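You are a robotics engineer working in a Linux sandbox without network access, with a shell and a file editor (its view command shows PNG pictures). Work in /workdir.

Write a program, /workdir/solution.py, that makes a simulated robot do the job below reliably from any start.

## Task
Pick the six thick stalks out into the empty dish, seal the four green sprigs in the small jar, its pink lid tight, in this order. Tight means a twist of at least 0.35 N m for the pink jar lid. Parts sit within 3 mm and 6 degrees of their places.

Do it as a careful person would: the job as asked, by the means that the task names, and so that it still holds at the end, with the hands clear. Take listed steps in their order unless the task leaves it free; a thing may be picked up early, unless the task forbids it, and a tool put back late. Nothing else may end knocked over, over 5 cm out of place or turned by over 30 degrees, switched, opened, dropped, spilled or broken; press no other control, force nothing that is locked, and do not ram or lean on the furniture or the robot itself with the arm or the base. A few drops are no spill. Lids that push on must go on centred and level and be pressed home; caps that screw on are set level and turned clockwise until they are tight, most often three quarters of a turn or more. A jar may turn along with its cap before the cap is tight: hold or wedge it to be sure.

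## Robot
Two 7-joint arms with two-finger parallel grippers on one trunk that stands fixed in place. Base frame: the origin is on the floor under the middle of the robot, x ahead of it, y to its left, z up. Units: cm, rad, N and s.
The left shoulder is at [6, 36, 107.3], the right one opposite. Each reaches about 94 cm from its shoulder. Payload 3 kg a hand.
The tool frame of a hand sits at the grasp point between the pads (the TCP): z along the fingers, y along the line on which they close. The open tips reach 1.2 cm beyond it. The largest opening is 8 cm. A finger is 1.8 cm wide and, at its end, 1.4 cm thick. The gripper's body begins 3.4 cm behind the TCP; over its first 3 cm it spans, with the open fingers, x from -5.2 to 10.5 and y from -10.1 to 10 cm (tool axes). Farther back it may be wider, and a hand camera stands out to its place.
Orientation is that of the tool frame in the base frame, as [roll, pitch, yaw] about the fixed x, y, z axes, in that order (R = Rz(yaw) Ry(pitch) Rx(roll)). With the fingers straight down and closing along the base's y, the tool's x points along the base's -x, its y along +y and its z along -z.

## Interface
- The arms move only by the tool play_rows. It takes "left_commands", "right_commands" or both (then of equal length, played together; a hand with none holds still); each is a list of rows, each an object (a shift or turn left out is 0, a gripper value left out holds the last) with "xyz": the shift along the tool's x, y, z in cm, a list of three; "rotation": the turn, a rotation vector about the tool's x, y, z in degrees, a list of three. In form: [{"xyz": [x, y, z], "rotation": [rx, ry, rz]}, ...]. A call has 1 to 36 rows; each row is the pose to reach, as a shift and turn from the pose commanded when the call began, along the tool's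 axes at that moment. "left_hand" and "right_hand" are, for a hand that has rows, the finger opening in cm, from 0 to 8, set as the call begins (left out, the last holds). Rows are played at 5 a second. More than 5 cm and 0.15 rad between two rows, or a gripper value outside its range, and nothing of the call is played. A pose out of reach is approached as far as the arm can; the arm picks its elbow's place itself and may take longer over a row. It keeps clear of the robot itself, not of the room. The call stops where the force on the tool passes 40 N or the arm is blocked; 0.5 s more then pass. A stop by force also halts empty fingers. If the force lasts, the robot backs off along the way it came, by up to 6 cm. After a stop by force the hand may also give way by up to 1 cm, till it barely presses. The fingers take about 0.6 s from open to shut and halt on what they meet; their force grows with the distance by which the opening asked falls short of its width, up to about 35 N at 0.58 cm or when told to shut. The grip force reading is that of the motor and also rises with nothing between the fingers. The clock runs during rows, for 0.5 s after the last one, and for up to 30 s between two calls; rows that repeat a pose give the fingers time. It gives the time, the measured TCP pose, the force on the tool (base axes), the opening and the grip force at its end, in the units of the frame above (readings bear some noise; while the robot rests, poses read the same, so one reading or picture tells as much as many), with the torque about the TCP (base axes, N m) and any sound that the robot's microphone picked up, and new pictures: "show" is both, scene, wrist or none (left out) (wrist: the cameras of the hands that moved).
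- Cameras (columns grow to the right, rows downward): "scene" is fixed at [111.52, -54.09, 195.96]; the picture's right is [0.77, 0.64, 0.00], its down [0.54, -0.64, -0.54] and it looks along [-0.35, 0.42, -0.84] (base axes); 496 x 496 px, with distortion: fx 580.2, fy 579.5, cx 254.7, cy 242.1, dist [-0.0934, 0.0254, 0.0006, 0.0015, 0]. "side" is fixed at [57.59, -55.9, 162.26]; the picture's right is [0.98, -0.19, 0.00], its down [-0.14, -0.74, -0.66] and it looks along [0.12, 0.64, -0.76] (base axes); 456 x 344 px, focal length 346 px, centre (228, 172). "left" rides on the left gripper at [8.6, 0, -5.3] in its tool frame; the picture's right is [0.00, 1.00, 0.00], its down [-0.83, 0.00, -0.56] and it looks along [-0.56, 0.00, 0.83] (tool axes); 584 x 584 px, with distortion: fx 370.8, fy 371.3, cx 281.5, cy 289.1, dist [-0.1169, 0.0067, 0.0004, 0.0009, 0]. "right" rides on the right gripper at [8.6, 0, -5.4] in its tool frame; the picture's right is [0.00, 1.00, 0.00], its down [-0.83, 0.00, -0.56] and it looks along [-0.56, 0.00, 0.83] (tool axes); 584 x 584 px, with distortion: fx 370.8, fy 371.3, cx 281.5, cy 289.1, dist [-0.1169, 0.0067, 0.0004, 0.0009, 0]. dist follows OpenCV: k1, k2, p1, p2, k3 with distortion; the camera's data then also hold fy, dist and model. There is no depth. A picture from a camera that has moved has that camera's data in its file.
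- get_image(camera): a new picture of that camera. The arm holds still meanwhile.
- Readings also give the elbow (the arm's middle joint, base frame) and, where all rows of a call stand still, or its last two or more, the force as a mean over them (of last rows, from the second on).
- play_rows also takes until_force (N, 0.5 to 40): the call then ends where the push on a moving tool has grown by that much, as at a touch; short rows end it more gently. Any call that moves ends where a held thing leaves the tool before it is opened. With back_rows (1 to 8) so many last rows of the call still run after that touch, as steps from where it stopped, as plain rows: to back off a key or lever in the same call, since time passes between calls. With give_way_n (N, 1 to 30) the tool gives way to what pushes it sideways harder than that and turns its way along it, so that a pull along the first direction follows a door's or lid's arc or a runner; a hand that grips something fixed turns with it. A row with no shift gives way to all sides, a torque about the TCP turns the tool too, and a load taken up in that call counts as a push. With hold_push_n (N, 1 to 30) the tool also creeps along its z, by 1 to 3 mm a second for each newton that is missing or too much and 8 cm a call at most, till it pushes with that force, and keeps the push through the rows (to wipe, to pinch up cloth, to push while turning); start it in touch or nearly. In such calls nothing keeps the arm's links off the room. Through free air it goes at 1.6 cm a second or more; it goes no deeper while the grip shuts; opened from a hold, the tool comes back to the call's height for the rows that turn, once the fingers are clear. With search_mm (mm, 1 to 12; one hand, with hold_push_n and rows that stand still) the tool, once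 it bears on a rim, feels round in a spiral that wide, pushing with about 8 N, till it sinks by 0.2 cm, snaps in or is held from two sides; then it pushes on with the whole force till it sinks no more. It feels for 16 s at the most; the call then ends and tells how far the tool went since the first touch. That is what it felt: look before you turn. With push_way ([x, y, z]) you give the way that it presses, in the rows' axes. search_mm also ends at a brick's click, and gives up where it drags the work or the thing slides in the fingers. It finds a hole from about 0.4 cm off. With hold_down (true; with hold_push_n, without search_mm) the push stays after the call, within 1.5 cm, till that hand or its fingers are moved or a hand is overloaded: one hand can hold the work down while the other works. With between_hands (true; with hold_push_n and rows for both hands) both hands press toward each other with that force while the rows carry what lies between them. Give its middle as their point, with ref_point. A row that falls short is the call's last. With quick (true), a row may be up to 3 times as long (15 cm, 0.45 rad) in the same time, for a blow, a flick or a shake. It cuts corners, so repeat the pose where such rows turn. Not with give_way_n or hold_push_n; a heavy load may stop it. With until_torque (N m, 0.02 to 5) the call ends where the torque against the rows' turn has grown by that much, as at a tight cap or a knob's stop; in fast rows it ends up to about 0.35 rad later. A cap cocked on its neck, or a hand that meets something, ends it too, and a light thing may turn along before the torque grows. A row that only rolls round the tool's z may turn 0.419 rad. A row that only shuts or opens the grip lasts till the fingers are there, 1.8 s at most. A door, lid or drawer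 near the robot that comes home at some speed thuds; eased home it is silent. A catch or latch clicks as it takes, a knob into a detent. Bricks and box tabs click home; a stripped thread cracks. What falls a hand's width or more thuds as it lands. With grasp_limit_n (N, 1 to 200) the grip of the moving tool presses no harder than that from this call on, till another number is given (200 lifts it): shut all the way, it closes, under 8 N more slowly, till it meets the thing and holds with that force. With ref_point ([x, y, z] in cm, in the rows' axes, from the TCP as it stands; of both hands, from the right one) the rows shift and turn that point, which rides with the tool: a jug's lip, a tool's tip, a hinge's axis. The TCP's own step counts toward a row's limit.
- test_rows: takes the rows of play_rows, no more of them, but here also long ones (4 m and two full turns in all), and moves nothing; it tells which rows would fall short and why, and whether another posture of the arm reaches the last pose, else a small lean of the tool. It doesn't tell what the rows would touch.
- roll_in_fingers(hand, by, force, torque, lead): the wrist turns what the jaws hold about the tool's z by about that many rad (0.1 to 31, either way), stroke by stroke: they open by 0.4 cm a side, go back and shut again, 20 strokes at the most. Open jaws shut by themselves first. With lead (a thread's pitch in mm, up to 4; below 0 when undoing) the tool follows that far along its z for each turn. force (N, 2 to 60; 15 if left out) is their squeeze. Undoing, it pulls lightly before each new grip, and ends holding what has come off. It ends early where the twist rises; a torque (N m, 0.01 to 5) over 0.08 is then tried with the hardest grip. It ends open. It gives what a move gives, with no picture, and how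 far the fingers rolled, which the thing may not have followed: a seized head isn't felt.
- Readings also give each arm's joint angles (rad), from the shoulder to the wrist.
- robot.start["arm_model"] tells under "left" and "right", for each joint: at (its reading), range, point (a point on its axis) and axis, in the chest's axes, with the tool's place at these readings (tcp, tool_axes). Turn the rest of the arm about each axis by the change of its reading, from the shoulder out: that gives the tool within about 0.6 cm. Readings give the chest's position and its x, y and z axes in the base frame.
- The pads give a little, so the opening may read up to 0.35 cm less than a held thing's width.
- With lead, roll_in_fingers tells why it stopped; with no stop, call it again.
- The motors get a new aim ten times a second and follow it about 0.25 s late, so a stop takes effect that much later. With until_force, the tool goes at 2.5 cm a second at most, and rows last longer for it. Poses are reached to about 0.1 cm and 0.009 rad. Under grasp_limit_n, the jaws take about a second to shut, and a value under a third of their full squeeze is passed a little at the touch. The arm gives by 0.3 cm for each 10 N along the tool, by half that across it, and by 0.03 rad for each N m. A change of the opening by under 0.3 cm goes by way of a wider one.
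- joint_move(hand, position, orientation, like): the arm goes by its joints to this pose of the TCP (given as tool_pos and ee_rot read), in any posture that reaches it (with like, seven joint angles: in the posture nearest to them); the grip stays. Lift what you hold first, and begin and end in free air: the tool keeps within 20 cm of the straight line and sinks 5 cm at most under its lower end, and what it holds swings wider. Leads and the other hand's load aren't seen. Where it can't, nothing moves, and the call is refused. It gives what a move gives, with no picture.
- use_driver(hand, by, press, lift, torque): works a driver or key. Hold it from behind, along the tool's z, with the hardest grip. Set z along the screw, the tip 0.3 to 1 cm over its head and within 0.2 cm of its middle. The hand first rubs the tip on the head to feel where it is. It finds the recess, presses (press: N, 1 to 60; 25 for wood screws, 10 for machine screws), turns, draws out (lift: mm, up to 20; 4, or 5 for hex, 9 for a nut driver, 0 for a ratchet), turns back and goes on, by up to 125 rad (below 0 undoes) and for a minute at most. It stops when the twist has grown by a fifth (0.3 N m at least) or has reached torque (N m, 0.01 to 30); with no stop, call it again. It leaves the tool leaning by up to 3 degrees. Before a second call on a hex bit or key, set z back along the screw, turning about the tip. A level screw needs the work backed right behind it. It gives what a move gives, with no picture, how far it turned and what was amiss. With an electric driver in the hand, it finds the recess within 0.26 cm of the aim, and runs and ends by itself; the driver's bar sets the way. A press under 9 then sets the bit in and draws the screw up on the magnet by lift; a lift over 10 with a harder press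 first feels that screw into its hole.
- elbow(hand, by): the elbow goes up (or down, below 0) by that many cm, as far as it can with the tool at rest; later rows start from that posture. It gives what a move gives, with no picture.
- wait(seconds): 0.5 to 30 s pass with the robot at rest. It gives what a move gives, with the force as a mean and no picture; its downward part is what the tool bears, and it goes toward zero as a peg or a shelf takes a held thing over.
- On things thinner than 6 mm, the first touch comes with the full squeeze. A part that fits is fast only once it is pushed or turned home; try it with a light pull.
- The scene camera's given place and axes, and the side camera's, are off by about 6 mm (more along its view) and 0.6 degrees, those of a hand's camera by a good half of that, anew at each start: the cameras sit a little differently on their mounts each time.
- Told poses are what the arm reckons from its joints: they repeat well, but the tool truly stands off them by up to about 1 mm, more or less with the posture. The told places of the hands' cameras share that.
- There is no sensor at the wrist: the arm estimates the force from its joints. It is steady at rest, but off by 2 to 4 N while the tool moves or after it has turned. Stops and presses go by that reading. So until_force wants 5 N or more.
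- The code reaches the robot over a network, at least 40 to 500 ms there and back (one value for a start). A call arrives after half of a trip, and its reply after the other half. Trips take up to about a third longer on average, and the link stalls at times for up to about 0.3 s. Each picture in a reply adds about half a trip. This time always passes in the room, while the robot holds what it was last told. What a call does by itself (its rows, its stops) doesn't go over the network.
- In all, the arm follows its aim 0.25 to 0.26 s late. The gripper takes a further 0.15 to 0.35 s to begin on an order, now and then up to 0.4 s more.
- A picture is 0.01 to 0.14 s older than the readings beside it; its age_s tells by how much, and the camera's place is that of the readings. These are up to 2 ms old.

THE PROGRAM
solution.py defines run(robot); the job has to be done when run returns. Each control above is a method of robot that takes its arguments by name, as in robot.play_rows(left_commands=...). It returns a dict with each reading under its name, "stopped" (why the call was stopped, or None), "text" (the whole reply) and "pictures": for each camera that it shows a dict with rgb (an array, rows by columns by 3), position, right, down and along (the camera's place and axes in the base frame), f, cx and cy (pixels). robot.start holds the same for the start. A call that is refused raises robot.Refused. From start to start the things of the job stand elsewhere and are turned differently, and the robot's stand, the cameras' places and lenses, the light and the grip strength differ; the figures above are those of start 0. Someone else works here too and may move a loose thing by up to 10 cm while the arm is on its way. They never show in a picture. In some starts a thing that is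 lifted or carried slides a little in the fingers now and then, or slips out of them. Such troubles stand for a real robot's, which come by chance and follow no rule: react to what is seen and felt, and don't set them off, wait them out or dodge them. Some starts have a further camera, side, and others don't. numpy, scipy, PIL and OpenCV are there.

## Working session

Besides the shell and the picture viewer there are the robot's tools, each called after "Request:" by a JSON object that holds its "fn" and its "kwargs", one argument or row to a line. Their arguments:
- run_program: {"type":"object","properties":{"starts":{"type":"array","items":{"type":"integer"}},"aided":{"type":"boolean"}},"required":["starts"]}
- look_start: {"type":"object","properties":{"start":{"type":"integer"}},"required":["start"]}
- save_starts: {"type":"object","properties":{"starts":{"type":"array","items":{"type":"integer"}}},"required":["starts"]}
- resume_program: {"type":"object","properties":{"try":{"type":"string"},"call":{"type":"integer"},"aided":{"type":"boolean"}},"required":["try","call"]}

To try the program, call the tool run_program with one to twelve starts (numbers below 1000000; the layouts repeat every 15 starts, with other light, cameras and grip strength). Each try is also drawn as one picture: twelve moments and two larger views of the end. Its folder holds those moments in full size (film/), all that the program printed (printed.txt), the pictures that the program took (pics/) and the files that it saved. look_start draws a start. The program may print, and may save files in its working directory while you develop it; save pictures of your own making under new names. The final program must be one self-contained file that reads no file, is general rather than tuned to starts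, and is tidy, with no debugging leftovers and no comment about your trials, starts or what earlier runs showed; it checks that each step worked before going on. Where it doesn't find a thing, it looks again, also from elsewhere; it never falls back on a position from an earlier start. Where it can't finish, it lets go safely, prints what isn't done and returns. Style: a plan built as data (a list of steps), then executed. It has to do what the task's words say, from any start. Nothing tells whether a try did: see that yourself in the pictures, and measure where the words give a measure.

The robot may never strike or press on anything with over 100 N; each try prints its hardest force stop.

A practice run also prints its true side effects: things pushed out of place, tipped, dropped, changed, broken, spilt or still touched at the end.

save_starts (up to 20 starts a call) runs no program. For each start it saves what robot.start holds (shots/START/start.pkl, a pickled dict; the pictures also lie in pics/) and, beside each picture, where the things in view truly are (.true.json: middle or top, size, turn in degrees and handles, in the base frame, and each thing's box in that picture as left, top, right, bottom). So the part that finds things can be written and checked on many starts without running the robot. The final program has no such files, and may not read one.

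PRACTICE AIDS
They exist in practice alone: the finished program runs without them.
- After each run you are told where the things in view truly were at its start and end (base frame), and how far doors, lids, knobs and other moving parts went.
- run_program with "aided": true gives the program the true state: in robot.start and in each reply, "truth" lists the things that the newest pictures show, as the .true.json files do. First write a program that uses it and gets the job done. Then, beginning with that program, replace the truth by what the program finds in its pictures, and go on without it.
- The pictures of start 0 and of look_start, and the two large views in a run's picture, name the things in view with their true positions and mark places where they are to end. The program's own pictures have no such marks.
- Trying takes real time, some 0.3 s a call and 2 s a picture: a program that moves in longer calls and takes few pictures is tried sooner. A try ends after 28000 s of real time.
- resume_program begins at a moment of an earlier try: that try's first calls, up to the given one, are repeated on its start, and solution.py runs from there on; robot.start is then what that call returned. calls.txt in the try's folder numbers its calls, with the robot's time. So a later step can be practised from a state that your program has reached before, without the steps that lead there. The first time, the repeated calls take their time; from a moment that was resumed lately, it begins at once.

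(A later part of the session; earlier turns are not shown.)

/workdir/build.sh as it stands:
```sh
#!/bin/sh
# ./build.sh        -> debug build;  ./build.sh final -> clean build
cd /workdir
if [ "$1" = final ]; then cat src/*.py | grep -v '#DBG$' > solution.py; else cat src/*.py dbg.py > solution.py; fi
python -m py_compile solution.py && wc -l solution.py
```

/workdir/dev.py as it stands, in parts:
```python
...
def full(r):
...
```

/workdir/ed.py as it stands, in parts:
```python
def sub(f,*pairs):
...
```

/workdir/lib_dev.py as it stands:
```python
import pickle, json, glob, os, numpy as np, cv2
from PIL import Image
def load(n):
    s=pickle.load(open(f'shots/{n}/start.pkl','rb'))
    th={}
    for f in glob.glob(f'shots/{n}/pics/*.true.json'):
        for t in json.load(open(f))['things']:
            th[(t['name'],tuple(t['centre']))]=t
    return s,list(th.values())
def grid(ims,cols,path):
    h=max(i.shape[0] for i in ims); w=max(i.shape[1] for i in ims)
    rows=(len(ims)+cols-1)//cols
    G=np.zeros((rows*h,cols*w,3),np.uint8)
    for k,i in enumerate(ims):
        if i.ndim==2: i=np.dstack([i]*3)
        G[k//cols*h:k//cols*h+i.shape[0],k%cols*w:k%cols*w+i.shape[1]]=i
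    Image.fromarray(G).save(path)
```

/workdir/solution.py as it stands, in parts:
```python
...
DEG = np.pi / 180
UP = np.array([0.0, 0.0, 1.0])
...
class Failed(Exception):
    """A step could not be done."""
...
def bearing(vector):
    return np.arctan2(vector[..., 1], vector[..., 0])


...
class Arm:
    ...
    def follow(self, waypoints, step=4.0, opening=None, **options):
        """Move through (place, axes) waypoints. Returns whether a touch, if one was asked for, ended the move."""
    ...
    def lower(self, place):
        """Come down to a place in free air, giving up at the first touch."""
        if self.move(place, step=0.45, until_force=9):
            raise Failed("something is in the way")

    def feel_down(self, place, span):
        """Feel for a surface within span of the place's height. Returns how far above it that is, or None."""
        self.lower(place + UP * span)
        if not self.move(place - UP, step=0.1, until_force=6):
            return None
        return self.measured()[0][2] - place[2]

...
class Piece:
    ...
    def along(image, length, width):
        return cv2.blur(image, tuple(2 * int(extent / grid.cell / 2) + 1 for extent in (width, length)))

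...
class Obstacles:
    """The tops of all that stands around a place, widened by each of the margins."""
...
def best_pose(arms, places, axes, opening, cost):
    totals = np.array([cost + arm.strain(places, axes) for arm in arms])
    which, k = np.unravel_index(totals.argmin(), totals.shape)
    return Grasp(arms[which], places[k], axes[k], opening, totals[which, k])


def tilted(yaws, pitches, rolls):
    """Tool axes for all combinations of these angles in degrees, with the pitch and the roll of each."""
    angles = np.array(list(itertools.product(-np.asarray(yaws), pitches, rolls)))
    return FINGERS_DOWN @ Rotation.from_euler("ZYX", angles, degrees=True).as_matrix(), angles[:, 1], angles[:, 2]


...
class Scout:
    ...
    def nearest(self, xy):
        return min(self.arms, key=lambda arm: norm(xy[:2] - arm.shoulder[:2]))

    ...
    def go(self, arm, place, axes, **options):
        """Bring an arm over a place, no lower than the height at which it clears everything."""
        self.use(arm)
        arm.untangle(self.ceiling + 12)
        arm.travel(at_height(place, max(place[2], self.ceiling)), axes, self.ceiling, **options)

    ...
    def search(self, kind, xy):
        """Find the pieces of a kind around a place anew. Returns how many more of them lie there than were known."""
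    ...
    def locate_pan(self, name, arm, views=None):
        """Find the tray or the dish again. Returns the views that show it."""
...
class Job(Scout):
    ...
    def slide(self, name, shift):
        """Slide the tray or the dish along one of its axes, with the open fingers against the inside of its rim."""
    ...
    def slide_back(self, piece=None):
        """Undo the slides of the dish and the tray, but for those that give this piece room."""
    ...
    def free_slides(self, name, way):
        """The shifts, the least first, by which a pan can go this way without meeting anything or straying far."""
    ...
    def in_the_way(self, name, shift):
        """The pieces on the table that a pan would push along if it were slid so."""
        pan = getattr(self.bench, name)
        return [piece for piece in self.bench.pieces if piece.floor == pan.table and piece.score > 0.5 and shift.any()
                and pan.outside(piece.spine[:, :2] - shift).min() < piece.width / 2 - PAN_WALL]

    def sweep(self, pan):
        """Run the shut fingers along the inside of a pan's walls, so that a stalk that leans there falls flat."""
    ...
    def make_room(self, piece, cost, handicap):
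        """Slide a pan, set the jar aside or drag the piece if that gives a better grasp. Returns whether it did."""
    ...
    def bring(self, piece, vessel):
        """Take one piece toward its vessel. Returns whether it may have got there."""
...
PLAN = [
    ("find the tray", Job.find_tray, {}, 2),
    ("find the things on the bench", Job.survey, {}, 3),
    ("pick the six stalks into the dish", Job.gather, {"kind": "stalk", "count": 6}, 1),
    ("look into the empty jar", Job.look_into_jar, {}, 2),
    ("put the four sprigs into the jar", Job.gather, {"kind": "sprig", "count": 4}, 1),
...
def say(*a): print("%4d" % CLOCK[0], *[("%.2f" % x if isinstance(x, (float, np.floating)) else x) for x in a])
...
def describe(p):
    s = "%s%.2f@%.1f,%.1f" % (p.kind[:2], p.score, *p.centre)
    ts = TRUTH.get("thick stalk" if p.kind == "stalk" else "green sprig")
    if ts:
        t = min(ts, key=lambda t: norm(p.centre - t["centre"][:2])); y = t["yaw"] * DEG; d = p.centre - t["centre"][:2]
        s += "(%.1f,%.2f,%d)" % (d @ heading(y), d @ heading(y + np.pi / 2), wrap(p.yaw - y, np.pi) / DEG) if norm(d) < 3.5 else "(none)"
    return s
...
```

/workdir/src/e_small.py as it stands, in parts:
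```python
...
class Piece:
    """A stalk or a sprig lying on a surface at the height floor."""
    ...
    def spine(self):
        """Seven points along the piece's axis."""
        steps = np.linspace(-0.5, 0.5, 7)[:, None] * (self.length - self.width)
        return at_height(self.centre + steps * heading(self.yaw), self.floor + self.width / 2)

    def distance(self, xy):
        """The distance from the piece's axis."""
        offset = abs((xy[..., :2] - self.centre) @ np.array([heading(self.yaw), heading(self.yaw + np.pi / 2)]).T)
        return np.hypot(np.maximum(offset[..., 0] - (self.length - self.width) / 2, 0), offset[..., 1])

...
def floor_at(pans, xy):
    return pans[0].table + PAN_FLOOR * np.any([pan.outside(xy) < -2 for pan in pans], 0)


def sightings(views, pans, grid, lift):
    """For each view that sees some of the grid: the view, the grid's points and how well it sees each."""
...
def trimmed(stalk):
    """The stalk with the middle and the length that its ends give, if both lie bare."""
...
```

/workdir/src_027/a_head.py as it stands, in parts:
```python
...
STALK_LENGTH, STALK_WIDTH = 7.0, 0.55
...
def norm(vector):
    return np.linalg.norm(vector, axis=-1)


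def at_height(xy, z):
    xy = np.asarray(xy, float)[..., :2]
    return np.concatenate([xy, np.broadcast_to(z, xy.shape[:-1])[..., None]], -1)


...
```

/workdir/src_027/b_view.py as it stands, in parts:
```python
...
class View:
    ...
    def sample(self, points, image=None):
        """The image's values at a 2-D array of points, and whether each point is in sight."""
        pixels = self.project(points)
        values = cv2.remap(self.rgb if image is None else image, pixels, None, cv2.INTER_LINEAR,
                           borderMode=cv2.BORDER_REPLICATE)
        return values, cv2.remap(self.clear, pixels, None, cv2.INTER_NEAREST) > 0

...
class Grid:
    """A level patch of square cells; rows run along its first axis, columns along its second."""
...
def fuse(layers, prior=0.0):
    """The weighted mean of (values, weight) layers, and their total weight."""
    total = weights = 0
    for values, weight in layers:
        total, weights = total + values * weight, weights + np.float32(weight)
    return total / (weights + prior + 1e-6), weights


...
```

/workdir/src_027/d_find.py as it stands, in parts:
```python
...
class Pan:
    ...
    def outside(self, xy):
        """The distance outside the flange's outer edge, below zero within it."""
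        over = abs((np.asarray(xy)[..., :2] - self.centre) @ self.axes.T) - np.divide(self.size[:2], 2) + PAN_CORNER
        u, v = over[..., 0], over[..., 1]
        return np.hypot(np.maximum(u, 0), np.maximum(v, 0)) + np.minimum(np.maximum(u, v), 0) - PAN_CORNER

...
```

View /workdir/v/a.png

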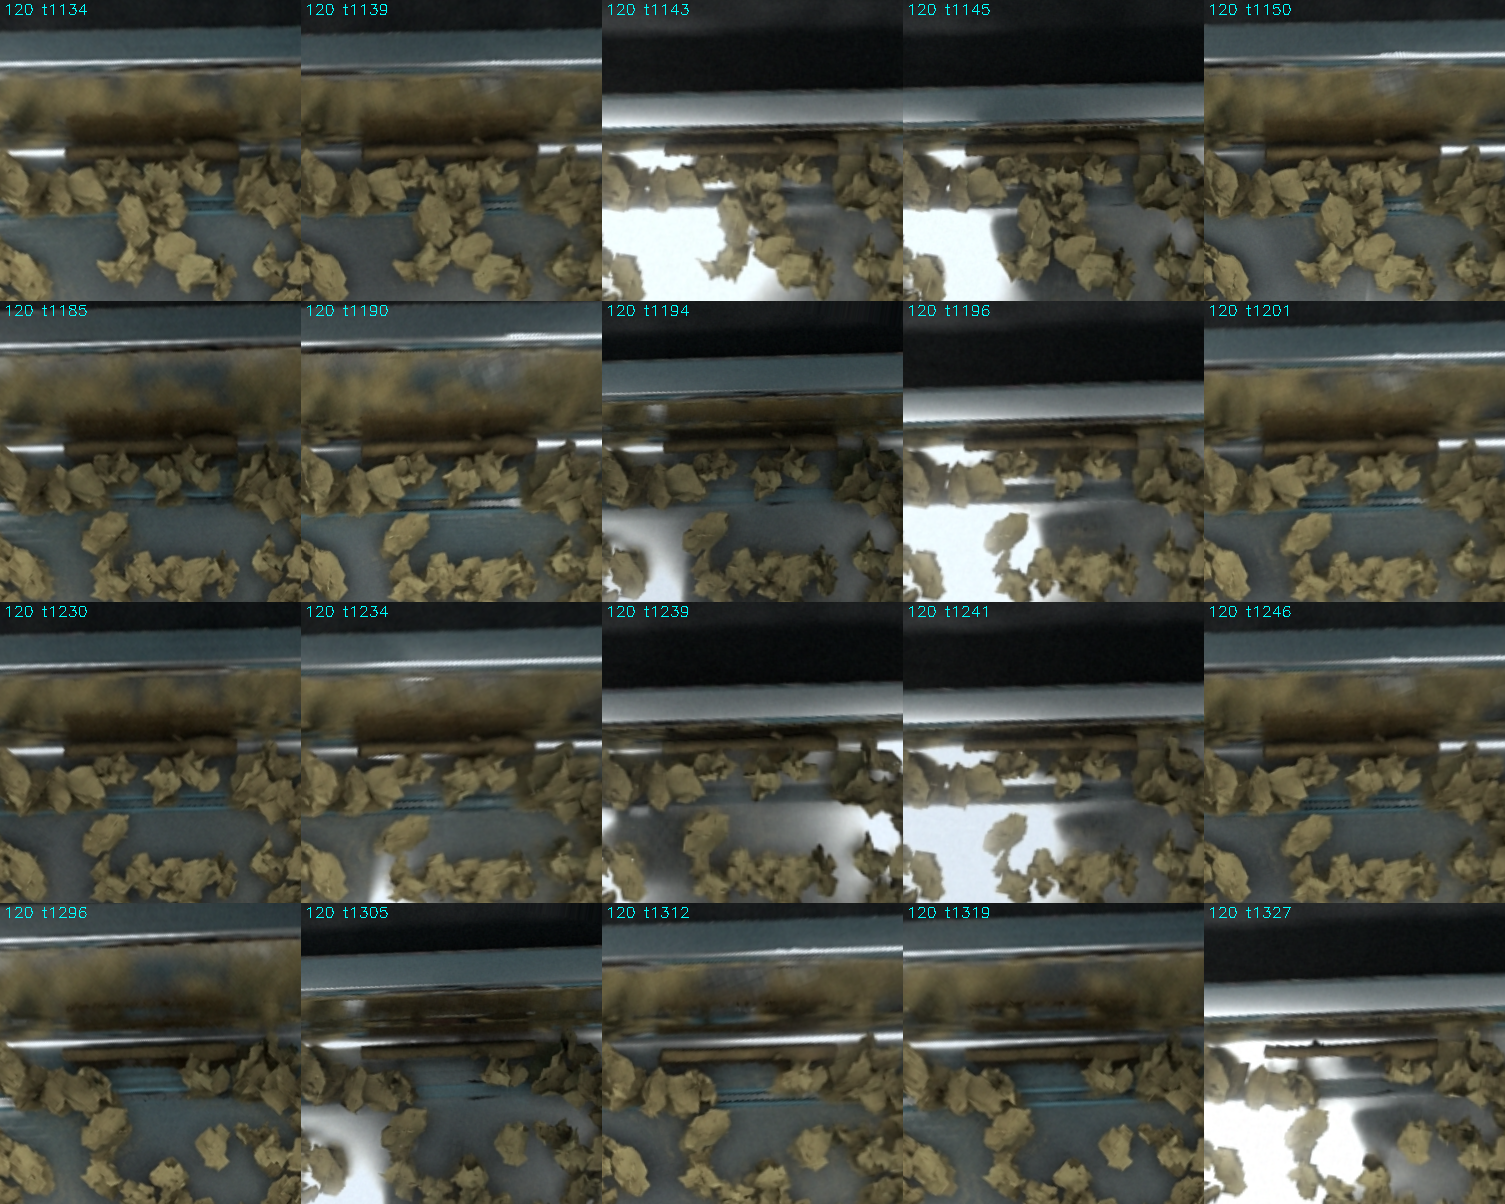

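```bash
cd /workdir && cat t17.py; python t17.py 02 2>&1 | cut -c1-250; cat runs/031_start124/log.txt | cut -c1-200 | head -30
```

```text
import glob,re,sys,pickle,numpy as np
np.set_printoptions(precision=1,suppress=True)
for f in sorted(sum([glob.glob('runs/%s*/log.txt'%p) for p in sys.argv[1:]],[])):
    lines=open(f).read().split('\n')
    for i,l in enumerate(lines):
        if 'SETBACK' in l and ('slipped' in l or 'left the' in l):
            pc=[x for x in lines[:i] if 'sight' in x][-1].split()[2]; w=[x for x in lines[:i] if 'width' in x][-1].split()[0]
            Q=pickle.load(open(f[:-7]+'meta.pkl','rb'))['q']; t=int(l[:4]); q=[q for q in Q if q[0]<t+1 and q[8]!='let_go'][-1]
            s=[x for x in lines[i:] if 'search' in x][0]
            print(f[5:-8],pc.split('(')[0],'dt',t-int(w),'at',q[2],q[7],q[8],re.sub(r'\([^)]*\)','',s)[5:110])
022_start78 st0.98@54.4,5.2 dt 3 at [57.5 -3.5 92.9] travel go search [57.49 -3.5 ] 2 st1.00@55.3,-2.9 st0.44@67.8,0.4 st0.19@67.5,-0.1 st0.16@67.6,1.0
022_start78 st0.84@73.2,13.2 dt 3 at [72.5 15.2 90.1] travel go search [72.5  15.21] 1 st0.72@72.0,11.9 st0.35@72.9,20.7 st0.26@73.6,20.4 st0.14@72.6,13.1 st0.10@64.0,19
022_start86 st0.86@66.3,5.0 dt 4 at [68.4  3.6 90.3] travel go search [68.42  3.61] 1 st0.81@74.9,11.1 st0.72@66.4,15.0 st0.65@70.1,4.1 st0.42@73.3,-2.4 st0.24@74.9,8.3
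022_start86 st0.65@66.2,15.0 dt 4 at [67.4 16.1 90. ] travel go search [82.31  6.18] 1 st0.97@82.2,7.0 st0.09@73.3,2.7
022_start87 st0.87@71.0,-3.4 dt 8 at [ 72.8 -10.7  94.8] travel go search [ 72.83 -10.68] 1 st0.78@72.4,-5.0 st0.08@72.4,-5.6
022_start89 st0.96@81.9,16.3 dt 9 at [ 64.5 -19.1  94.9] travel go search [ 64.4  -19.17] 0 
024_start100 sp0.90@73.5,17.3 dt 5 at [78.2 16.  91.8] travel go search [78.2 16. ] 1 sp0.89@78.7,15.0
024_start104 st1.00@83.0,15.5 dt 3 at [81.4 13.1 89.5] travel go search [81.43 13.12] 1 st0.98@82.1,6.9 st0.98@83.8,15.5 st0.08@72.9,5.9
024_start90 st0.64@67.4,13.5 dt 107 at [67.6 13.4 78.3] grip pick search [67.59 13.34] 1 st0.83@74.2,12.0 st0.72@67.2,13.9 st0.26@67.2,15.4 st0.16@73.7,8.1 st0.12@65.0,10.
024_start95 st0.97@79.4,28.5 dt 10 at [ 67.1 -19.4  94. ] travel go search [ 67.06 -19.43] 0 
024_start97 st0.75@62.7,3.0 dt 9 at [ 71.2 -25.4  97.2] travel go search [ 71.27 -25.37] 0 
027_start107 st0.95@51.1,26.1 dt 7 at [70.6 18.9 91.8] travel go search [70.59 18.94] 0 
027_start107 st0.94@45.4,45.0 dt 181 at [43.8 46.6 77.8] grip pick search [43.88 43.33] 0 st0.11@45.5,50.0 st0.06@50.4,47.2 st0.06@50.0,42.4
027_start109 sp0.92@82.6,15.1 dt 5 at [66.5 36.7 92.9] travel go search [66.48 36.69] 0 
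027_start110 st0.91@54.7,12.8 dt 3 at [59.9 -6.  93.8] travel go search [59.91 -6.  ] 0 st0.70@65.8,1.0 st0.15@70.9,-4.8 st0.13@66.4,0.5
027_start110 st0.88@68.9,-1.0 dt 17 at [ 73.5 -22.5  79.8] move lower search [ 73.54 -22.49] 0 
027_start111 st0.97@83.2,11.6 dt 4 at [79.2  4.4 91.5] travel go search [79.15  4.43] 2 st0.96@84.4,3.5 st0.52@72.4,-4.5 st0.16@72.4,-4.3
027_start111 st0.43@72.3,-4.6 dt 8 at [ 72.2 -14.8  95.7] travel go search [ 72.22 -14.8 ] 0 st0.06@64.6,-5.3
027_start112 st0.45@63.7,-2.6 dt 2 at [64.2 -0.4 82.7] move pick search [63.29 -2.63] 1 st0.68@64.3,-3.9 st0.20@64.8,-3.9 st0.08@65.4,-3.9 st0.06@72.4,-4.4 st0.06@65.6,-5
027_start115 st0.98@86.3,12.8 dt 107 at [87.2 13.6 78.1] grip pick search [87.14 13.51] 1 st0.97@86.3,13.1
029_start120 st0.87@68.8,5.0 dt 7 at [75.7  3.  91.7] travel go search [75.67  3.05] 1 st0.86@73.8,11.7 st0.79@67.3,-2.2 st0.45@76.2,1.6 st0.30@80.5,1.4 st0.29@75.7,1.3 
029_start124 st0.97@54.4,5.6 dt 5 at [61.4 -6.7 93.2] travel go search [61.42 -6.66] 0 st0.12@73.7,-5.2 st0.10@73.6,-5.6
029_start127 st0.93@66.3,40.9 dt 6 at [65.   2.3 93.4] travel go search [65.05  2.26] 1 st0.89@67.2,-3.4 st0.81@60.2,2.9 st0.43@63.3,-2.4 st0.15@60.8,2.5 st0.14@67.3,-5.2
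029_start127 sp0.90@72.6,3.0 dt 3 at [72.8  3.  89.8] travel go search [72.82  3.05] 0 
029_start129 sp0.91@81.9,7.0 dt 5 at [74.5 19.1 92. ] travel go search [74.45 19.12] 1 sp0.91@79.0,22.1
 341 first table 76.61 (array([69.82,  5.89]), np.float64(0.5065743983542375))
 347 UNTANGLE [-2.25, 0.941, 2.347, 2.185, -0.511, 1.841, 0.639] [-0.766, 0.421, 0.487, 1.663, -0.216, 1.114, 0.133] None False
 407 survey 0 table 75.88 tray (array([69.82,  5.97]), np.float64(0.7867360739693875)) dish (array([ 68.9 , -22.21]), np.float64(0.7935016084689689)) jar [62.23 40.07] 0.54
 407 lid [64.99 28.53] 0.64
 407 st0.93@56.5,26.0(-0.1,0.02,-2) st0.76@71.1,15.6(0.0,-0.04,0) st0.51@75.6,-3.2(-0.3,-0.04,0) st0.50@72.1,6.1(-0.0,0.04,2) st0.22@76.1,-2.8(-0.6,0.50,11) st0.20@71.5,6.1(-0.1,-0.60,17) st0.13@75.3,
 407 big jar [92.51 18.4 ] 0.46
 429 UNTANGLE [-2.592, -0.445, 1.796, 1.663, 0.433, 1.391, -0.278] [-0.414, 0.389, -0.182, 1.679, 0.079, 1.08, -0.044] None False
 438    tray [69.84  5.98] -0.03 0.80
 438 sweep [77.45 18.28 77.91] [62.25 18.29 77.91] 0.02
 459 sweep [62.25 18.29 77.91] [62.23 -6.31 77.91] 0.00
 481 sweep [62.23 -6.31 77.91] [77.43 -6.32 77.91] 0.20
 511 sweep [77.43 -6.32 77.91] [77.45 18.28 77.91] inf
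 511 slide tray [-3.2  0. ] 0.07
 527    dish [ 68.86 -22.2 ] 79.13 0.89
 527 sweep [ 62.3  -16.05  77.23] [ 60.49 -25.48  77.23] 0.00
 545 sweep [ 60.49 -25.48  77.23] [ 75.42 -28.34  77.23] 0.00
 561 sweep [ 75.42 -28.34  77.23] [ 77.23 -18.91  77.23] 0.00
 573 sweep [ 77.23 -18.91  77.23] [ 62.3  -16.05  77.23] 0.00
 589 slide dish [-3.14  0.6 ] 0.04
 615 search [58. -3.] 0 st0.07@62.0,8.5(none) st0.06@62.7,-3.6(none) st0.06@62.5,-1.6(none)
 615 PIECE st0.06@62.7,-3.6(none)
 619    dish [ 65.54 -21.57] 79.27 0.85
 619 slide dish [ 3.14 -0.6 ] 0.03
 645    tray [66.54  5.33] -0.01 0.81
 645 slide tray [ 3.2 -0. ] 0.14
 677 SETBACK no stalk lies there
 690 search [65.82 -4.29] 0 st0.65@75.7,-3.7(-0.5,0.03,0) st0.54@72.1,5.8(-0.4,0.03,1) st0.24@71.6,5.5(-0.2,-0.50,17) st0.22@76.1,-3.3(-0.8,0.57,14) st0.18@75.5,-4.5(0.3,-0.23,-14) st0.13@73.7,-6.1(2.
 703 search [58. -3.] 0 
Traceback (most recent call last):
  File "solution.py", line 1903, in run
```

```bash
cd /workdir && cat src/d_find.py | sed -n 1,70p; sed -n 1,40p dbg.py | cut -c1-260; cat ed.py
```

```text
# ---------------------------------------------------------------- finding vessels

@dataclass(eq=False)
class Pan:
    """The tray or the dish: a rounded rectangle with a flat flange."""
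    centre: np.ndarray
    yaw: float
    size: tuple
    table: float

    @property
    def top(self):
        return self.table + self.size[2]

    @property
    def axes(self):
        return np.array([heading(self.yaw), heading(self.yaw + np.pi / 2)])

    @property
    def ways(self):
        return np.vstack([self.axes, -self.axes])

    def facing(self, yaw):
        """The same pan, with its short axis pointing the way that is nearer to yaw."""
        return replace(self, yaw=yaw + wrap(self.yaw - yaw, np.pi))

    def outside(self, xy):
        """The distance outside the flange's outer edge, below zero within it."""
        over = abs((np.asarray(xy)[..., :2] - self.centre) @ self.axes.T) - np.divide(self.size[:2], 2) + PAN_CORNER
        u, v = over[..., 0], over[..., 1]
        return np.hypot(np.maximum(u, 0), np.maximum(v, 0)) + np.minimum(np.maximum(u, v), 0) - PAN_CORNER

    def outline(self):
        """Points along the outer edge, and the outward directions there."""
        corners = (np.divide(self.size[:2], 2) - PAN_CORNER) * np.array([(1, 1), (-1, 1), (-1, -1), (1, -1), (1, 1)])
        spine = np.concatenate([[a] * 8 + list(np.linspace(a, b, 24)) for a, b in zip(corners, corners[1:])])
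        normals = heading(np.concatenate([k + np.minimum(np.arange(32) / 8, 1) for k in range(4)]) * np.pi / 2)
        return self.centre + (spine + PAN_CORNER * normals) @ self.axes, normals @ self.axes

    def walls(self, xy):
        """The height of the flange and the sloping wall; zero off them."""
        return np.interp(-self.outside(xy), [0, PAN_FLANGE, PAN_WALL], [self.top, self.top, self.table], 0, 0)

    def shows(self, points, eye):
        """Whether points are not hidden by the pan from this eye."""
        at_rim = self.outside(points + (eye - points) * (self.top - points[..., 2:]) / (eye[2] - points[..., 2:]))
        return np.where(self.outside(points) < -2, at_rim < -PAN_FLANGE, at_rim > 0.1) | (points[..., 2] > self.top)


def surfaces(points):
    """The heights at which the matched points above the floor gather, the commonest first."""
    heights = points[points[:, 2] > 40, 2]
    while len(heights) > 9:
        levels = np.arange(heights.min(), heights.max() + 0.02, 0.02)
        level = levels[np.exp(-((heights[:, None] - levels) / 0.2) ** 2).sum(0).argmax()]
        yield level
        heights = heights[abs(heights - level) > 0.7]


def fit_pan(views, pan, least_seen=0.6):
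    """Move a pan's outline onto the bright edge of its flange. Returns it with its score."""
    def moved(x):
        return replace(pan, centre=pan.centre + x[:2], yaw=pan.yaw + x[2] / 15)

    def score(x, reach):
        guess = moved(x)
        points, normals = guess.outline()
        pairs = at_height([points - reach * normals, points + reach * normals], guess.top - 0.2)

import pickle, time, sys, traceback
np.set_printoptions(precision=2, suppress=True, linewidth=200)
LOG = dict(pics=[], sight=[]); TRUTH = {}; CLOCK = [0]; VIEWS = {}; SEEN = set()
def say(*a): print("%4d" % CLOCK[0], *[("%.2f" % x if isinstance(x, (float, np.floating)) else x) for x in a])
def key_of(t): return t["name"]
def note_truth(r):
    for t in r.get("truth") or []:
        ts = TRUTH.setdefault(t["name"], [])
        ts[:] = [o for o in ts if t["name"] in ("thick stalk", "green sprig") and norm(np.subtract(o["centre"], t["centre"])) > 1.5] + [t]
def note_reply(arm):
    r = arm.reply; CLOCK[0] = r["clock"]
    st = r["stopped"]
    LOG.setdefault("q", []).append((CLOCK[0], arm.side, arm.measured()[0], arm.read("joint angles"), float(arm.slack(arm.place, arm.axes)), arm.read("ft_force"), arm.width, sys._getframe(2).f_code.co_name, sys._getframe(3).f_code.co_name))
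    if st and "as much as was asked" not in st: say("STOP", arm.side, st, arm.place, arm.width)
    for l in r["text"].split("\n"):
        if any(w in l for w in ("reach", "sound", "heard", "thud", "crack")): say("TEXT", arm.side, l[:200], sys._getframe(3).f_code.co_name, sys._getframe(4).f_code.co_name)
def note_picture(arm, r):
    note_truth(r); f = sys._getframe(2); tags = []
    while f and f.f_code.co_name != "run": tags.append(f.f_code.co_name); f = f.f_back
    p = r["pictures"][arm.side]; VIEWS[tuple(p["position"])] = len(LOG["pics"])
    LOG["pics"].append(dict(tags=tags, cam=arm.side, pic={k: v for k, v in p.items() if k != "rgb"}, pose=arm.measured(), width=arm.width, truth=r.get("truth"), known=pickle.loads(pickle.dumps(TRUTH)), clock=CLOCK[0], surveys=JOB[0].surveys,
        pans=JOB[0].bench and [(p.centre, p.yaw, p.size, p.table) for p in JOB[0].bench.pans], jar=JOB[0].bench and JOB[0].bench.jar))
def note_sighting(piece, views):
    LOG["sight"].append(dict(piece=(piece.kind, piece.centre, piece.yaw, piece.floor, piece.score, piece.length), views=[VIEWS[tuple(v.told_place)] for v in views]))
def error(name, xy):
    return xy is not None and name in TRUTH and "err %s" % (xy - TRUTH[name][-1]["centre"][:2])
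def describe(p):
    s = "%s%.2f@%.1f,%.1f" % (p.kind[:2], p.score, *p.centre)
    ts = TRUTH.get("thick stalk" if p.kind == "stalk" else "green sprig")
    if ts:
        t = min(ts, key=lambda t: norm(p.centre - t["centre"][:2])); y = t["yaw"] * DEG; d = p.centre - t["centre"][:2]
        s += "(%.1f,%.2f,%d)" % (d @ heading(y), d @ heading(y + np.pi / 2), wrap(p.yaw - y, np.pi) / DEG) if norm(d) < 3.5 else "(none)"
    return s
JOB = []
_init = Job.__init__
def _new(self, robot): _init(self, robot); JOB.append(self)
Job.__init__ = _new
_run = run
def run(robot):
def sub(f,*pairs):
    f='/workdir/'+(f if '.' in f else __import__('glob').glob('src/'+f+'*')[0]); s=open(f).read()
    for a,b in zip(pairs[::2],pairs[1::2]):
        if isinstance(a,tuple):
            i=s.index(a[0]); j=s.index(a[1],i+1) if a[1] else len(s); s=s[:i]+b+s[j:]
        else:
            assert s.count(a)==1,(s.count(a),a); s=s.replace(a,b)
    open(f,'w').write(s)
```

```bash
cd /workdir
cat > t28.py <<'E'
from dev import *
import sys
ims=[]
for a in sys.argv[1:]:
    r,x,y,z,t0,t1=a.split(':'); L=full(r); p=np.array([float(x),float(y),float(z)]); c=[]
    for i,l in enumerate(L['pics']):
        if float(t0)<l['clock']<float(t1) and norm(np.array(l['pic']['position'])-p)<33:
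            v=L['view'](i)
            if v.sample(p[None,None])[1].all(): c.append(i)
    for i in c[::max(1,len(c)//5)][:5]:
        v=L['view'](i); im=v.sample(at_height(Grid(p,7.5,.05).xy[::-1,::-1],p[2]))[0].copy(); cv2.putText(im,'%s t%d'%(r[9:],v.l['clock']),(3,14),0,.5,(0,255,255)); ims.append(im)
    print([t for t in L['pics'][c[-1]]['known']['thick stalk'] if norm(t['centre']-p)<6])
grid(ims,5,'v/a.png')
E
python t28.py 031_start124:61:-3:79:340:440 031_start124:59:-7:80.8:590:705
```

```text
[{'name': 'thick stalk', 'centre': [59.7, -5.8, 80.8], 'size': [6.6, 0.6, 0.5], 'yaw': 67.0, 'tilt': 120, 'foot_top_z': [80.4, 81.2]}]
[{'name': 'thick stalk', 'centre': [59.7, -5.8, 80.8], 'size': [6.6, 0.6, 0.5], 'yaw': 67.0, 'tilt': 120, 'foot_top_z': [80.4, 81.2]}, {'name': 'thick stalk', 'centre': [56.2, -8.0, 80.8], 'size': [6.6, 0.6, 0.5], 'yaw': 4.0, 'tilt': 120, 'foot_top_z': [80.4, 81.2]}, {'name': 'thick stalk', 'centre': [59.5, -7.9, 80.8], 'size': [6.6, 0.6, 0.5], 'yaw': 3.0, 'tilt': 120, 'foot_top_z': [80.4, 81.2]}]
```

View /workdir/v/a.png

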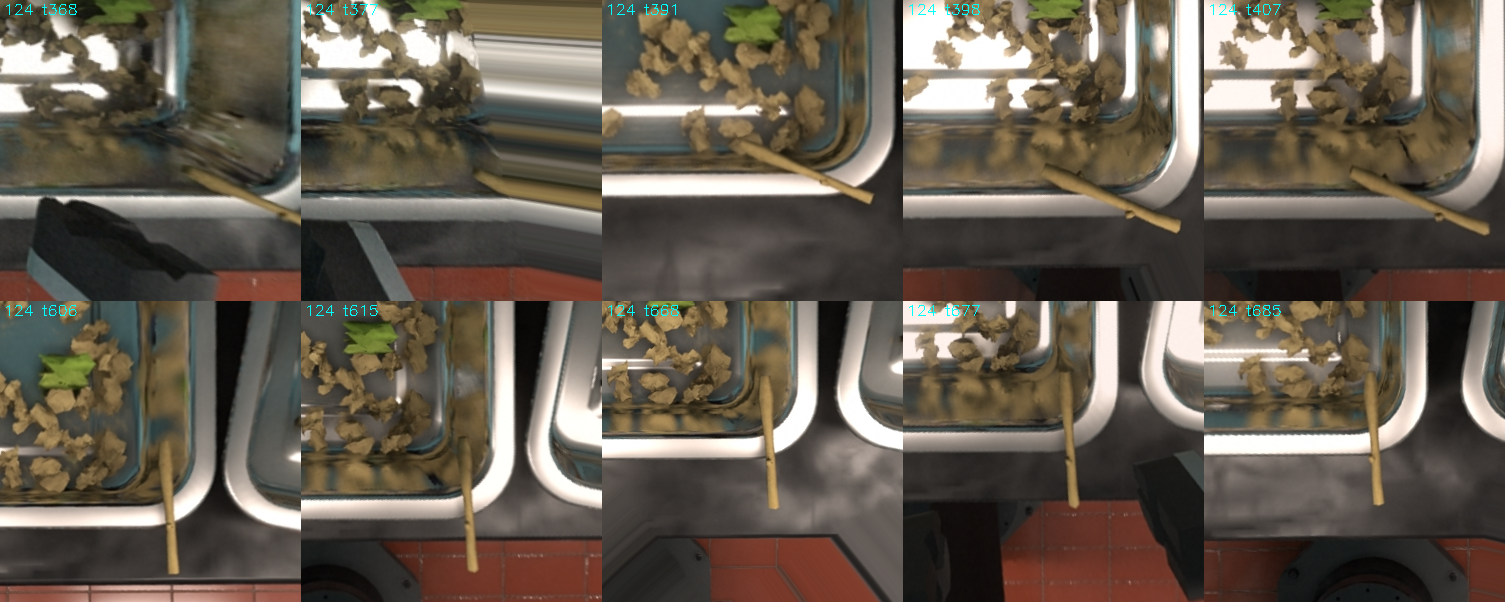

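```bash
cd /workdir
cat > e.py <<'E'
from ed import sub
sub('e',
'''def find_stalks(views, pans, grid):
    """Straight tan rods, which leaves may partly cover, the likeliest first."""
''','''def find_stalks(views, pans, grid, rim=None):
    """Straight tan rods, which leaves may partly cover, the likeliest first; given a rim, those on that pan's flange."""
''',
'''    mirror = np.any([abs(pan.outside(grid.xy) + 2.2) < 0.65 for pan in pans], 0)
    maps, seen = fuse(itertools.starmap(layer, sightings(views, pans, grid, STALK_WIDTH / 2)), 0.03)
    if not np.any(seen):
''','''    mirror = np.any([abs(pan.outside(grid.xy) + 2.1) < 0.55 for pan in pans], 0) & (rim is None)
    allowed, height = (abs(rim.outside(grid.xy) + 0.7) < 1.3, rim.size[2]) if rim else (~mirror, 0)
    maps, seen = fuse(itertools.starmap(layer, sightings(views, pans, grid, height + STALK_WIDTH / 2)), 0.03)
    if not np.any(seen * allowed):
''',
'score * ~mirror','score * allowed',
'while best.max() > 0.06 and','while best.max() > (0.45 if rim else 0.06) and',
'''        stalks.append(trimmed(Piece("stalk", centre, yaw, float(floor_at(pans, centre)), float(best[cell]),
                                    STALK_LENGTH, (grid, maps[..., 0]))))
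''','''        floor = rim.top + 0.1 if rim else float(floor_at(pans, centre))
        stalks.append(trimmed(Piece("stalk", centre, yaw, floor, float(best[cell]), STALK_LENGTH, (grid, maps[..., 0]))))
''',
'''        return self.kind == other.kind and aligned and self.distance(other.centre) < 1.0
''','''        return self.kind == other.kind and aligned and self.distance(other.centre) < 1 > abs(self.floor - other.floor)
'''.replace('self.distance(other.centre) < 1 > abs(self.floor - other.floor)','max(self.distance(other.centre), abs(self.floor - other.floor)) < 1'))
sub('g',
'''        return [stalk for stalk in find_stalks(views, bench.pans, grid) if bench.dish.outside(stalk.centre) > -2]
''','''        return [stalk for rim in (None, *bench.pans) for stalk in find_stalks(views, bench.pans, grid, rim)
                if bench.dish.outside(stalk.centre) > -2]
''',
'if was.outside(piece.centre) < -2:','if piece.floor > pan.table and was.outside(piece.centre) < 0.6:')
E
python e.py && ./build.sh && cat > t29.py <<'E'
from dev import *
import time
for r,t0,t1,c,h in (('031_start124',345,408,None,0),('031_start124',676,691,(60,-6),16),('031_start124',691,704,(60,-6),16),('032_start120',1045,1104,None,0),('032_start120',1125,1143.5,(81,2),16),('032_start120',1195,1206,(81,2),16),('032_start120',1206,1217,(81,2),16)):
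    L=full(r); V=[L['view'](i) for i,l in enumerate(L['pics']) if t0<l['clock']<t1]; P=L['view'](V[-1].i+1).pans if V[-1].i+1<len(L['pics']) else V[-1].pans
    g=Grid(c,h,.08) if c else Grid(P[0].centre+(2,0),(21,54),.08)
    for rim in (None,*P):
        t=time.time(); S=find_stalks(V,P,g,rim); print(r,t0,len(V),rim and rim.size[2],'%.1fs'%(time.time()-t),' '.join('%.2f@%.1f,%.1f'%(s.score,*s.centre) for s in S[:9]))
E
python t29.py
```

```text
1910 solution.py
031_start124 345 16 None 4.5s 0.95@64.5,-21.7 0.93@56.4,26.0 0.76@71.0,15.6 0.51@75.6,-3.2 0.50@72.1,6.1 0.22@76.1,-2.7 0.20@71.5,6.1 0.13@75.3,-3.7 0.11@76.6,-4.0
031_start124 345 16 4.5 3.9s 0.81@59.7,-5.8 0.46@79.5,-2.6
031_start124 345 16 3.0 3.9s 
031_start124 676 4 None 0.5s 0.74@75.6,-4.0 0.56@72.1,5.8 0.25@71.6,5.4 0.22@74.2,0.6 0.15@73.7,-6.0 0.12@75.4,-5.0 0.08@64.4,8.5
031_start124 676 4 4.5 0.5s 0.75@59.5,-7.9 0.66@70.6,-8.8
031_start124 676 4 3.0 0.5s 
031_start124 691 3 None 0.5s 0.57@75.5,-3.3 0.34@72.1,5.5 0.26@75.0,-4.1 0.21@73.9,1.1 0.15@75.6,5.8 0.15@61.0,-16.1 0.11@70.7,7.0 0.10@70.6,7.5 0.09@64.2,8.5
031_start124 691 3 4.5 0.4s 0.74@59.6,-7.8 0.56@68.7,-8.7
031_start124 691 3 3.0 0.4s 
032_start120 1045 16 None 4.1s 0.98@70.7,-23.8 0.95@77.3,-23.8 0.92@79.3,-23.8 0.88@75.0,-23.7 0.80@72.9,-23.8 0.60@80.9,1.9 0.12@80.2,4.4 0.11@80.3,0.4 0.07@80.2,1.6
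032_start120 1045 16 4.5 4.6s 0.55@82.1,1.9
032_start120 1045 16 3.0 4.6s 0.72@65.6,-24.1
032_start120 1125 2 None 0.4s 0.53@81.0,2.0 0.16@80.4,3.7 0.14@80.4,0.3 0.12@70.4,14.9 0.09@80.4,7.0 0.08@70.3,-4.4 0.08@80.1,5.5 0.07@81.3,-3.0 0.06@80.1,1.6
032_start120 1125 2 4.5 0.4s 0.46@82.3,-1.6
032_start120 1125 2 3.0 0.1s 
032_start120 1195 3 None 0.5s 0.26@81.0,2.1 0.09@70.5,14.9 0.08@80.4,6.9 0.06@70.9,-4.3
032_start120 1195 3 4.5 0.5s 0.62@82.5,1.3
032_start120 1195 3 3.0 0.1s 
032_start120 1206 3 None 0.5s 0.29@81.0,2.1 0.13@70.4,15.0 0.09@78.6,14.6 0.07@80.4,6.9
032_start120 1206 3 4.5 0.4s 0.66@82.4,2.4
032_start120 1206 3 3.0 0.1s 
```

```bash
cd /workdir && cat > e.py <<'E'
from ed import sub
sub('e',
'''0.5 + 0.08 * offset[..., 0])] = 0
    return stalks
''','''0.5 + 0.08 * offset[..., 0])] = 0
    return [stalk for stalk in stalks if not rim or rim.outside(stalk.spine[1:-1]).max() > -0.9]
''')
E
python e.py && ./build.sh && python t29.py | grep -v None
cat > t30.py <<'E'
from dev import *
import sys,itertools
for r in sorted(glob.glob('runs/%s*'%sys.argv[1])):
    L=full(r); n=0
    for key,G in itertools.groupby(enumerate(L['pics']),lambda x:[t for t in x[1]['tags'] if t in('search','survey','locate_jar','locate_pan','inspect')][:1]):
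        G=[i for i,_ in G]
        if key not in(['search'],['survey']) or G[-1]+1>=len(L['pics']): continue
        n+=1
        if n>4: break
        P=L['view'](G[-1]+1).pans; V=[L['view'](i) for i in G[:24]]
        if len(P)<2: continue
        for rim in P:
            S=find_stalks(V,P,Grid(rim.centre,np.divide(rim.size[:2],2)+4,.08,rim.yaw),rim)
            if S: print(r,key,V[0].l['clock'],rim.size[2],' '.join('%.2f@%.1f,%.1f in%s'%(s.score,*s.centre,rim.outside(s.spine[::3])) for s in S[:9]))
E
timeout 500 python t30.py 029
```

```text
1910 solution.py
031_start124 345 16 4.5 4.2s 0.81@59.7,-5.8
031_start124 345 16 3.0 4.0s 
031_start124 676 4 4.5 0.5s 0.75@59.5,-7.9
031_start124 676 4 3.0 0.5s 
031_start124 691 3 4.5 0.4s 0.74@59.6,-7.8
031_start124 691 3 3.0 0.4s 
032_start120 1045 16 4.5 4.0s 
032_start120 1045 16 3.0 4.1s 
032_start120 1125 2 4.5 0.4s 
032_start120 1125 2 3.0 0.1s 
032_start120 1195 3 4.5 0.5s 
032_start120 1195 3 3.0 0.2s 
032_start120 1206 3 4.5 0.5s 
032_start120 1206 3 3.0 0.1s 
runs/029_start124 ['search'] 297.4 4.5 0.75@59.7,-5.7 in[ 0.64 -1.14 -2.3 ]
runs/029_start124 ['survey'] 727.8 4.5 0.81@57.4,-5.7 in[ 0.64 -1.14 -2.3 ]
runs/029_start124 ['search'] 957.7 4.5 0.79@57.3,-5.8 in[ 0.73 -1.14 -2.3 ]
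runs/029_start132 ['search'] 677.9 4.5 0.54@78.0,-1.8 in[-1.15 -0.98 -0.81]
```

```bash
cd /workdir && cat > e.py <<'E'
from ed import sub
sub('e','(0.45 if rim else 0.06)','(0.55 if rim else 0.06)','.max() > -0.9]','.max() > -0.8]')
sub('h',
('    def uncover(self):','    def make_room('),
'''    def draw_near(self, name):
        """Slide a pan a little toward the robot, unless that would push a piece along."""
        way = min(getattr(self.bench, name).ways, key=lambda way: way @ self.bench.tray.axes[0])
        shifts = [shift for shift in self.free_slides(name, way)[:3] if not self.in_the_way(name, shift)]
        if shifts:
            self.slide(name, shifts[-1])

    def uncover(self):
        """Sweep the pans, and draw them toward the robot to show what lies under their far flanges."""
        self.slide_back()
        for name in self.slid:
            self.locate_pan(name, self.nearest(getattr(self.bench, name).centre))
            self.sweep(getattr(self.bench, name))
            self.draw_near(name)

    def drag(self, piece, shift, pose, stroke, depth=0.13):
        """Draw a piece along the floor, under the shut fingertips or ahead of the parted ones."""
        self.go(pose.arm, pose.place, pose.axes, opening=pose.opening)
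        level = pose.arm.feel_down(pose.place, 0.8) or 0.0
        say("drag", shift, pose.opening, pose.cost, level) #DBG
        start = pose.place + UP * (min(level, 0.3) + 0.08 if pose.opening else min(level, 0.5) - depth)
        pose.arm.follow([(place, pose.axes) for place in (start, start + stroke, start + stroke + UP)], step=0.25)
        piece.centre = piece.centre + shift

    def scrape(self, piece):
        """Drag a piece off the tray's wall, once a nudge has set that wall beside the tips. Returns whether it did."""
        bench, middle, inset = self.bench, self.bench.tray.centre, -self.bench.tray.outside(piece.centre)
        way = max(bench.tray.ways, key=lambda way: bench.tray.outside(piece.centre - way))
        if not 2 < inset < 3.7:
            return False
        if way @ bench.tray.axes[0] < -0.5:
            self.draw_near("tray")
            piece.centre = piece.centre + bench.tray.centre - middle
        axes = tilted(bearing(way) / DEG + np.array([0, 180]), range(-9, 10, 3), [0])[0]
        places = at_height(piece.centre + (3 - inset) * way, piece.floor + piece.width) - 1.2 * axes[..., 2]
        cost = Obstacles(replace(bench, pieces=[]), piece.centre, bench.tray).cost(places, axes, 0)
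        pose = best_pose(self.arms, places, axes, 0, cost + 12 * abs(axes[:, :2, 2] @ way - 0.05))
        say("scrape", inset, way, pose.cost) #DBG
        if pose.cost == np.inf:
            raise Failed(f"a {piece.kind} at the tray's wall is out of reach")
        clear, nudge = (pose.place + at_height(gap * way, 0.85) for gap in (0.8, -0.36))
        self.go(pose.arm, clear, pose.axes, opening=0)
        pose.arm.lower(clear)
        pose.arm.follow([(nudge, pose.axes), (clear, pose.axes)], step=0.2)
        self.drag(piece, 4 * way, pose, at_height(4 * way, 0), 0.28)
        return True

''',
'''            if grasp.cost <= bearable or not (self.make_room(piece, grasp.cost + max(1.7 - bearable, 0), handicap)
                                              or grasp.cost > 3.6 and self.scrape(piece)):
                break
''','''            if grasp.cost <= bearable or piece.floor > self.bench.table + 1:
                break
            if not (self.make_room(piece, grasp.cost + max(1.7 - bearable, 0), handicap)
                    or grasp.cost > 4.5 and self.scrape(piece)):
                break
''',
'grasp.place[2] + (level or 0) + grasp.lift','grasp.place[2] + max(level or 0, -0.4) + grasp.lift')
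E
python e.py; grep -h touch runs/02[479]*/log.txt | awk '{print $3}' | sort -g | awk '{a[NR]=$1} END{print NR,a[1],a[2],a[3],a[5],a[10],a[int(NR/2)],a[NR-10],a[NR]}'
cat > trial.py <<'E'
def trial(job):
    c = np.array([59., -5]) if job.bench.tray.centre[0] < 70 else np.array([81., 1.6])
    for _ in range(3):
        job.search("stalk", c)
        p = max((p for p in job.bench.pieces if p.kind == "stalk" and p.floor > job.bench.table and norm(p.centre - c) < 10), key=lambda p: p.score)
        say("PIECE", describe(p)); n = len(job.misses)
        job.bring(p, job.bench.dish.centre)
        if n == len(job.misses): return
PLAN[2:] = [("trial", trial, {}, 1)]
E
./build.sh; cat resume.py trial.py >> solution.py
```

```text
386 -0.56 -0.56 -0.21 -0.20 -0.16 -0.01 0.19 1.85
1921 solution.py
```

Request:
{"fn": "resume_program", "kwargs": {
  "try": "029_start120",
  "call": 347,
  "aided": true
}}

```text
start 120: the program ran to its end; ended at 1283 s after 106 calls; force stops 0; side effects: none; picture: runs/033_start120/film.png
truly, at the start (base frame, cm): empty steel dish middle [75.3, -23.3, 77.5], turned -89.0 degrees; thick stalk middle [74.1, 11.9, 76.6], turned 74.0 degrees; thick stalk middle [78.0, -12.1, 76.3], turned 4.0 degrees; thick stalk middle [76.3, 1.7, 76.6], turned -40.0 degrees; thick stalk middle [67.3, -1.8, 76.6], turned -82.0 degrees; thick stalk middle [59.1, 4.4, 76.3], turned 91.0 degrees; thick stalk middle [67.5, 13.2, 76.6], turned -54.0 degrees; sample jar middle [78.9, 33.7, 80.4], turned 0.0 degrees; green sprig middle [74.6, 26.0, 76.9], turned 98.0 degrees; green sprig middle [69.2, 40.3, 76.9], turned 121.0 degrees; green sprig middle [84.8, -9.1, 76.9], turned 97.0 degrees; green sprig middle [60.6, -12.0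, 76.9], turned -14.0 degrees; pink jar lid middle [64.7, 29.5, 76.8], turned -74.0 degrees; picking tray middle [72.5, 6.0, 78.2], turned 0.0 degrees
truly, at the end (base frame, cm): empty steel dish middle [75.3, -23.6, 77.5], turned -89.0 degrees; thick stalk middle [75.2, -23.6, 76.6], turned 91.0 degrees; thick stalk middle [73.0, -23.8, 76.6], turned 90.0 degrees; thick stalk middle [79.4, -23.7, 76.6], turned -89.0 degrees; thick stalk middle [77.4, -23.7, 76.6], turned -89.0 degrees; thick stalk middle [70.8, -23.8, 76.6], turned 91.0 degrees; thick stalk middle [69.5, 9.2, 76.6], turned 69.0 degrees; sample jar middle [78.9, 33.7, 80.4], turned 0.0 degrees; green sprig middle [74.6, 26.0, 76.9], turned 98.0 degrees; green sprig middle [69.2, 40.3, 76.9], turned 121.0 degrees; green sprig middle [84.8, -9.1, 76.9], turned 97.0 degrees; green sprig middle [60.6, -12.0, 76.9], turned -14.0 degrees; pink jar lid middle [64.7, 29.5, 76.8], turned -74.0 degrees; picking tray middle [69.8, 5.9, 78.2], turned 2.0 degrees; small screw lid middle [91.0, 26.0, 76.7], turned -90.0 degrees; open packing jar middle [97.5, 18.5, 81.2], turned -75.0 degrees
['arm_model']
Done. | real 591s cpu 41s pics 36
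```

Request:
{"fn": "resume_program", "kwargs": {
  "try": "029_start124",
  "call": 122,
  "aided": true
}}

```text
start 124: the program ran to its end; ended at 502 s after 86 calls; force stops 0; side effects: none; picture: runs/034_start124/film.png
truly, at the start (base frame, cm): empty steel dish middle [68.8, -22.2, 77.5], turned -101.0 degrees; thick stalk middle [54.3, 5.5, 76.3], turned 75.0 degrees; thick stalk middle [69.7, 6.1, 76.6], turned -80.0 degrees; thick stalk middle [73.3, -3.4, 76.6], turned -81.0 degrees; thick stalk middle [68.8, 15.6, 76.6], turned -97.0 degrees; thick stalk middle [76.0, 37.3, 76.3], turned -17.0 degrees; thick stalk middle [56.5, 26.1, 76.3], turned 75.0 degrees; sample jar middle [73.4, 30.4, 80.4], turned -77.0 degrees; green sprig middle [74.7, 13.4, 77.2], turned 67.0 degrees; green sprig middle [82.1, 6.4, 76.9], turned 169.0 degrees; green sprig middle [82.7, 15.1, 76.9], turned -53.0 degrees; green sprig middle [65.6, -2.9, 77.2], turned 95.0 degrees; pink jar lid middle [65.1, 28.5, 76.8], turned -77.0 degrees; picking tray middle [67.5, 6.0, 78.2], turned 0.0 degrees; batch card middle [88.5, -25.0, 76.1], turned -87.0 degrees
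truly, at the end (base frame, cm): empty steel dish middle [68.8, -22.2, 77.5], turned -101.0 degrees; thick stalk middle [64.1, -21.3, 76.6], turned 81.0 degrees; thick stalk middle [72.1, 6.1, 76.6], turned -80.0 degrees; thick stalk middle [75.7, -3.5, 76.6], turned -80.0 degrees; thick stalk middle [71.1, 15.6, 76.6], turned -98.0 degrees; thick stalk middle [64.7, -21.6, 76.6], turned -99.0 degrees; thick stalk middle [56.5, 26.1, 76.3], turned 75.0 degrees; sample jar middle [62.3, 40.1, 80.4], turned -71.0 degrees; green sprig middle [77.3, 13.2, 77.2], turned 62.0 degrees; green sprig middle [82.1, 6.4, 76.9], turned 169.0 degrees; green sprig middle [82.7, 15.1, 76.9], turned -53.0 degrees; green sprig middle [68.0, -2.8, 77.2], turned 93.0 degrees; pink jar lid middle [65.1, 28.5, 76.8], turned -77.0 degrees; batch card middle [88.5, -25.0, 76.1], turned -87.0 degrees; picking tray middle [69.9, 6.0, 78.2], turned 0.0 degrees; tongs middle [96.6, -8.4, 77.5], turned 2.0 degrees
['arm_model']
Done. | real 355s cpu 38s pics 33
```

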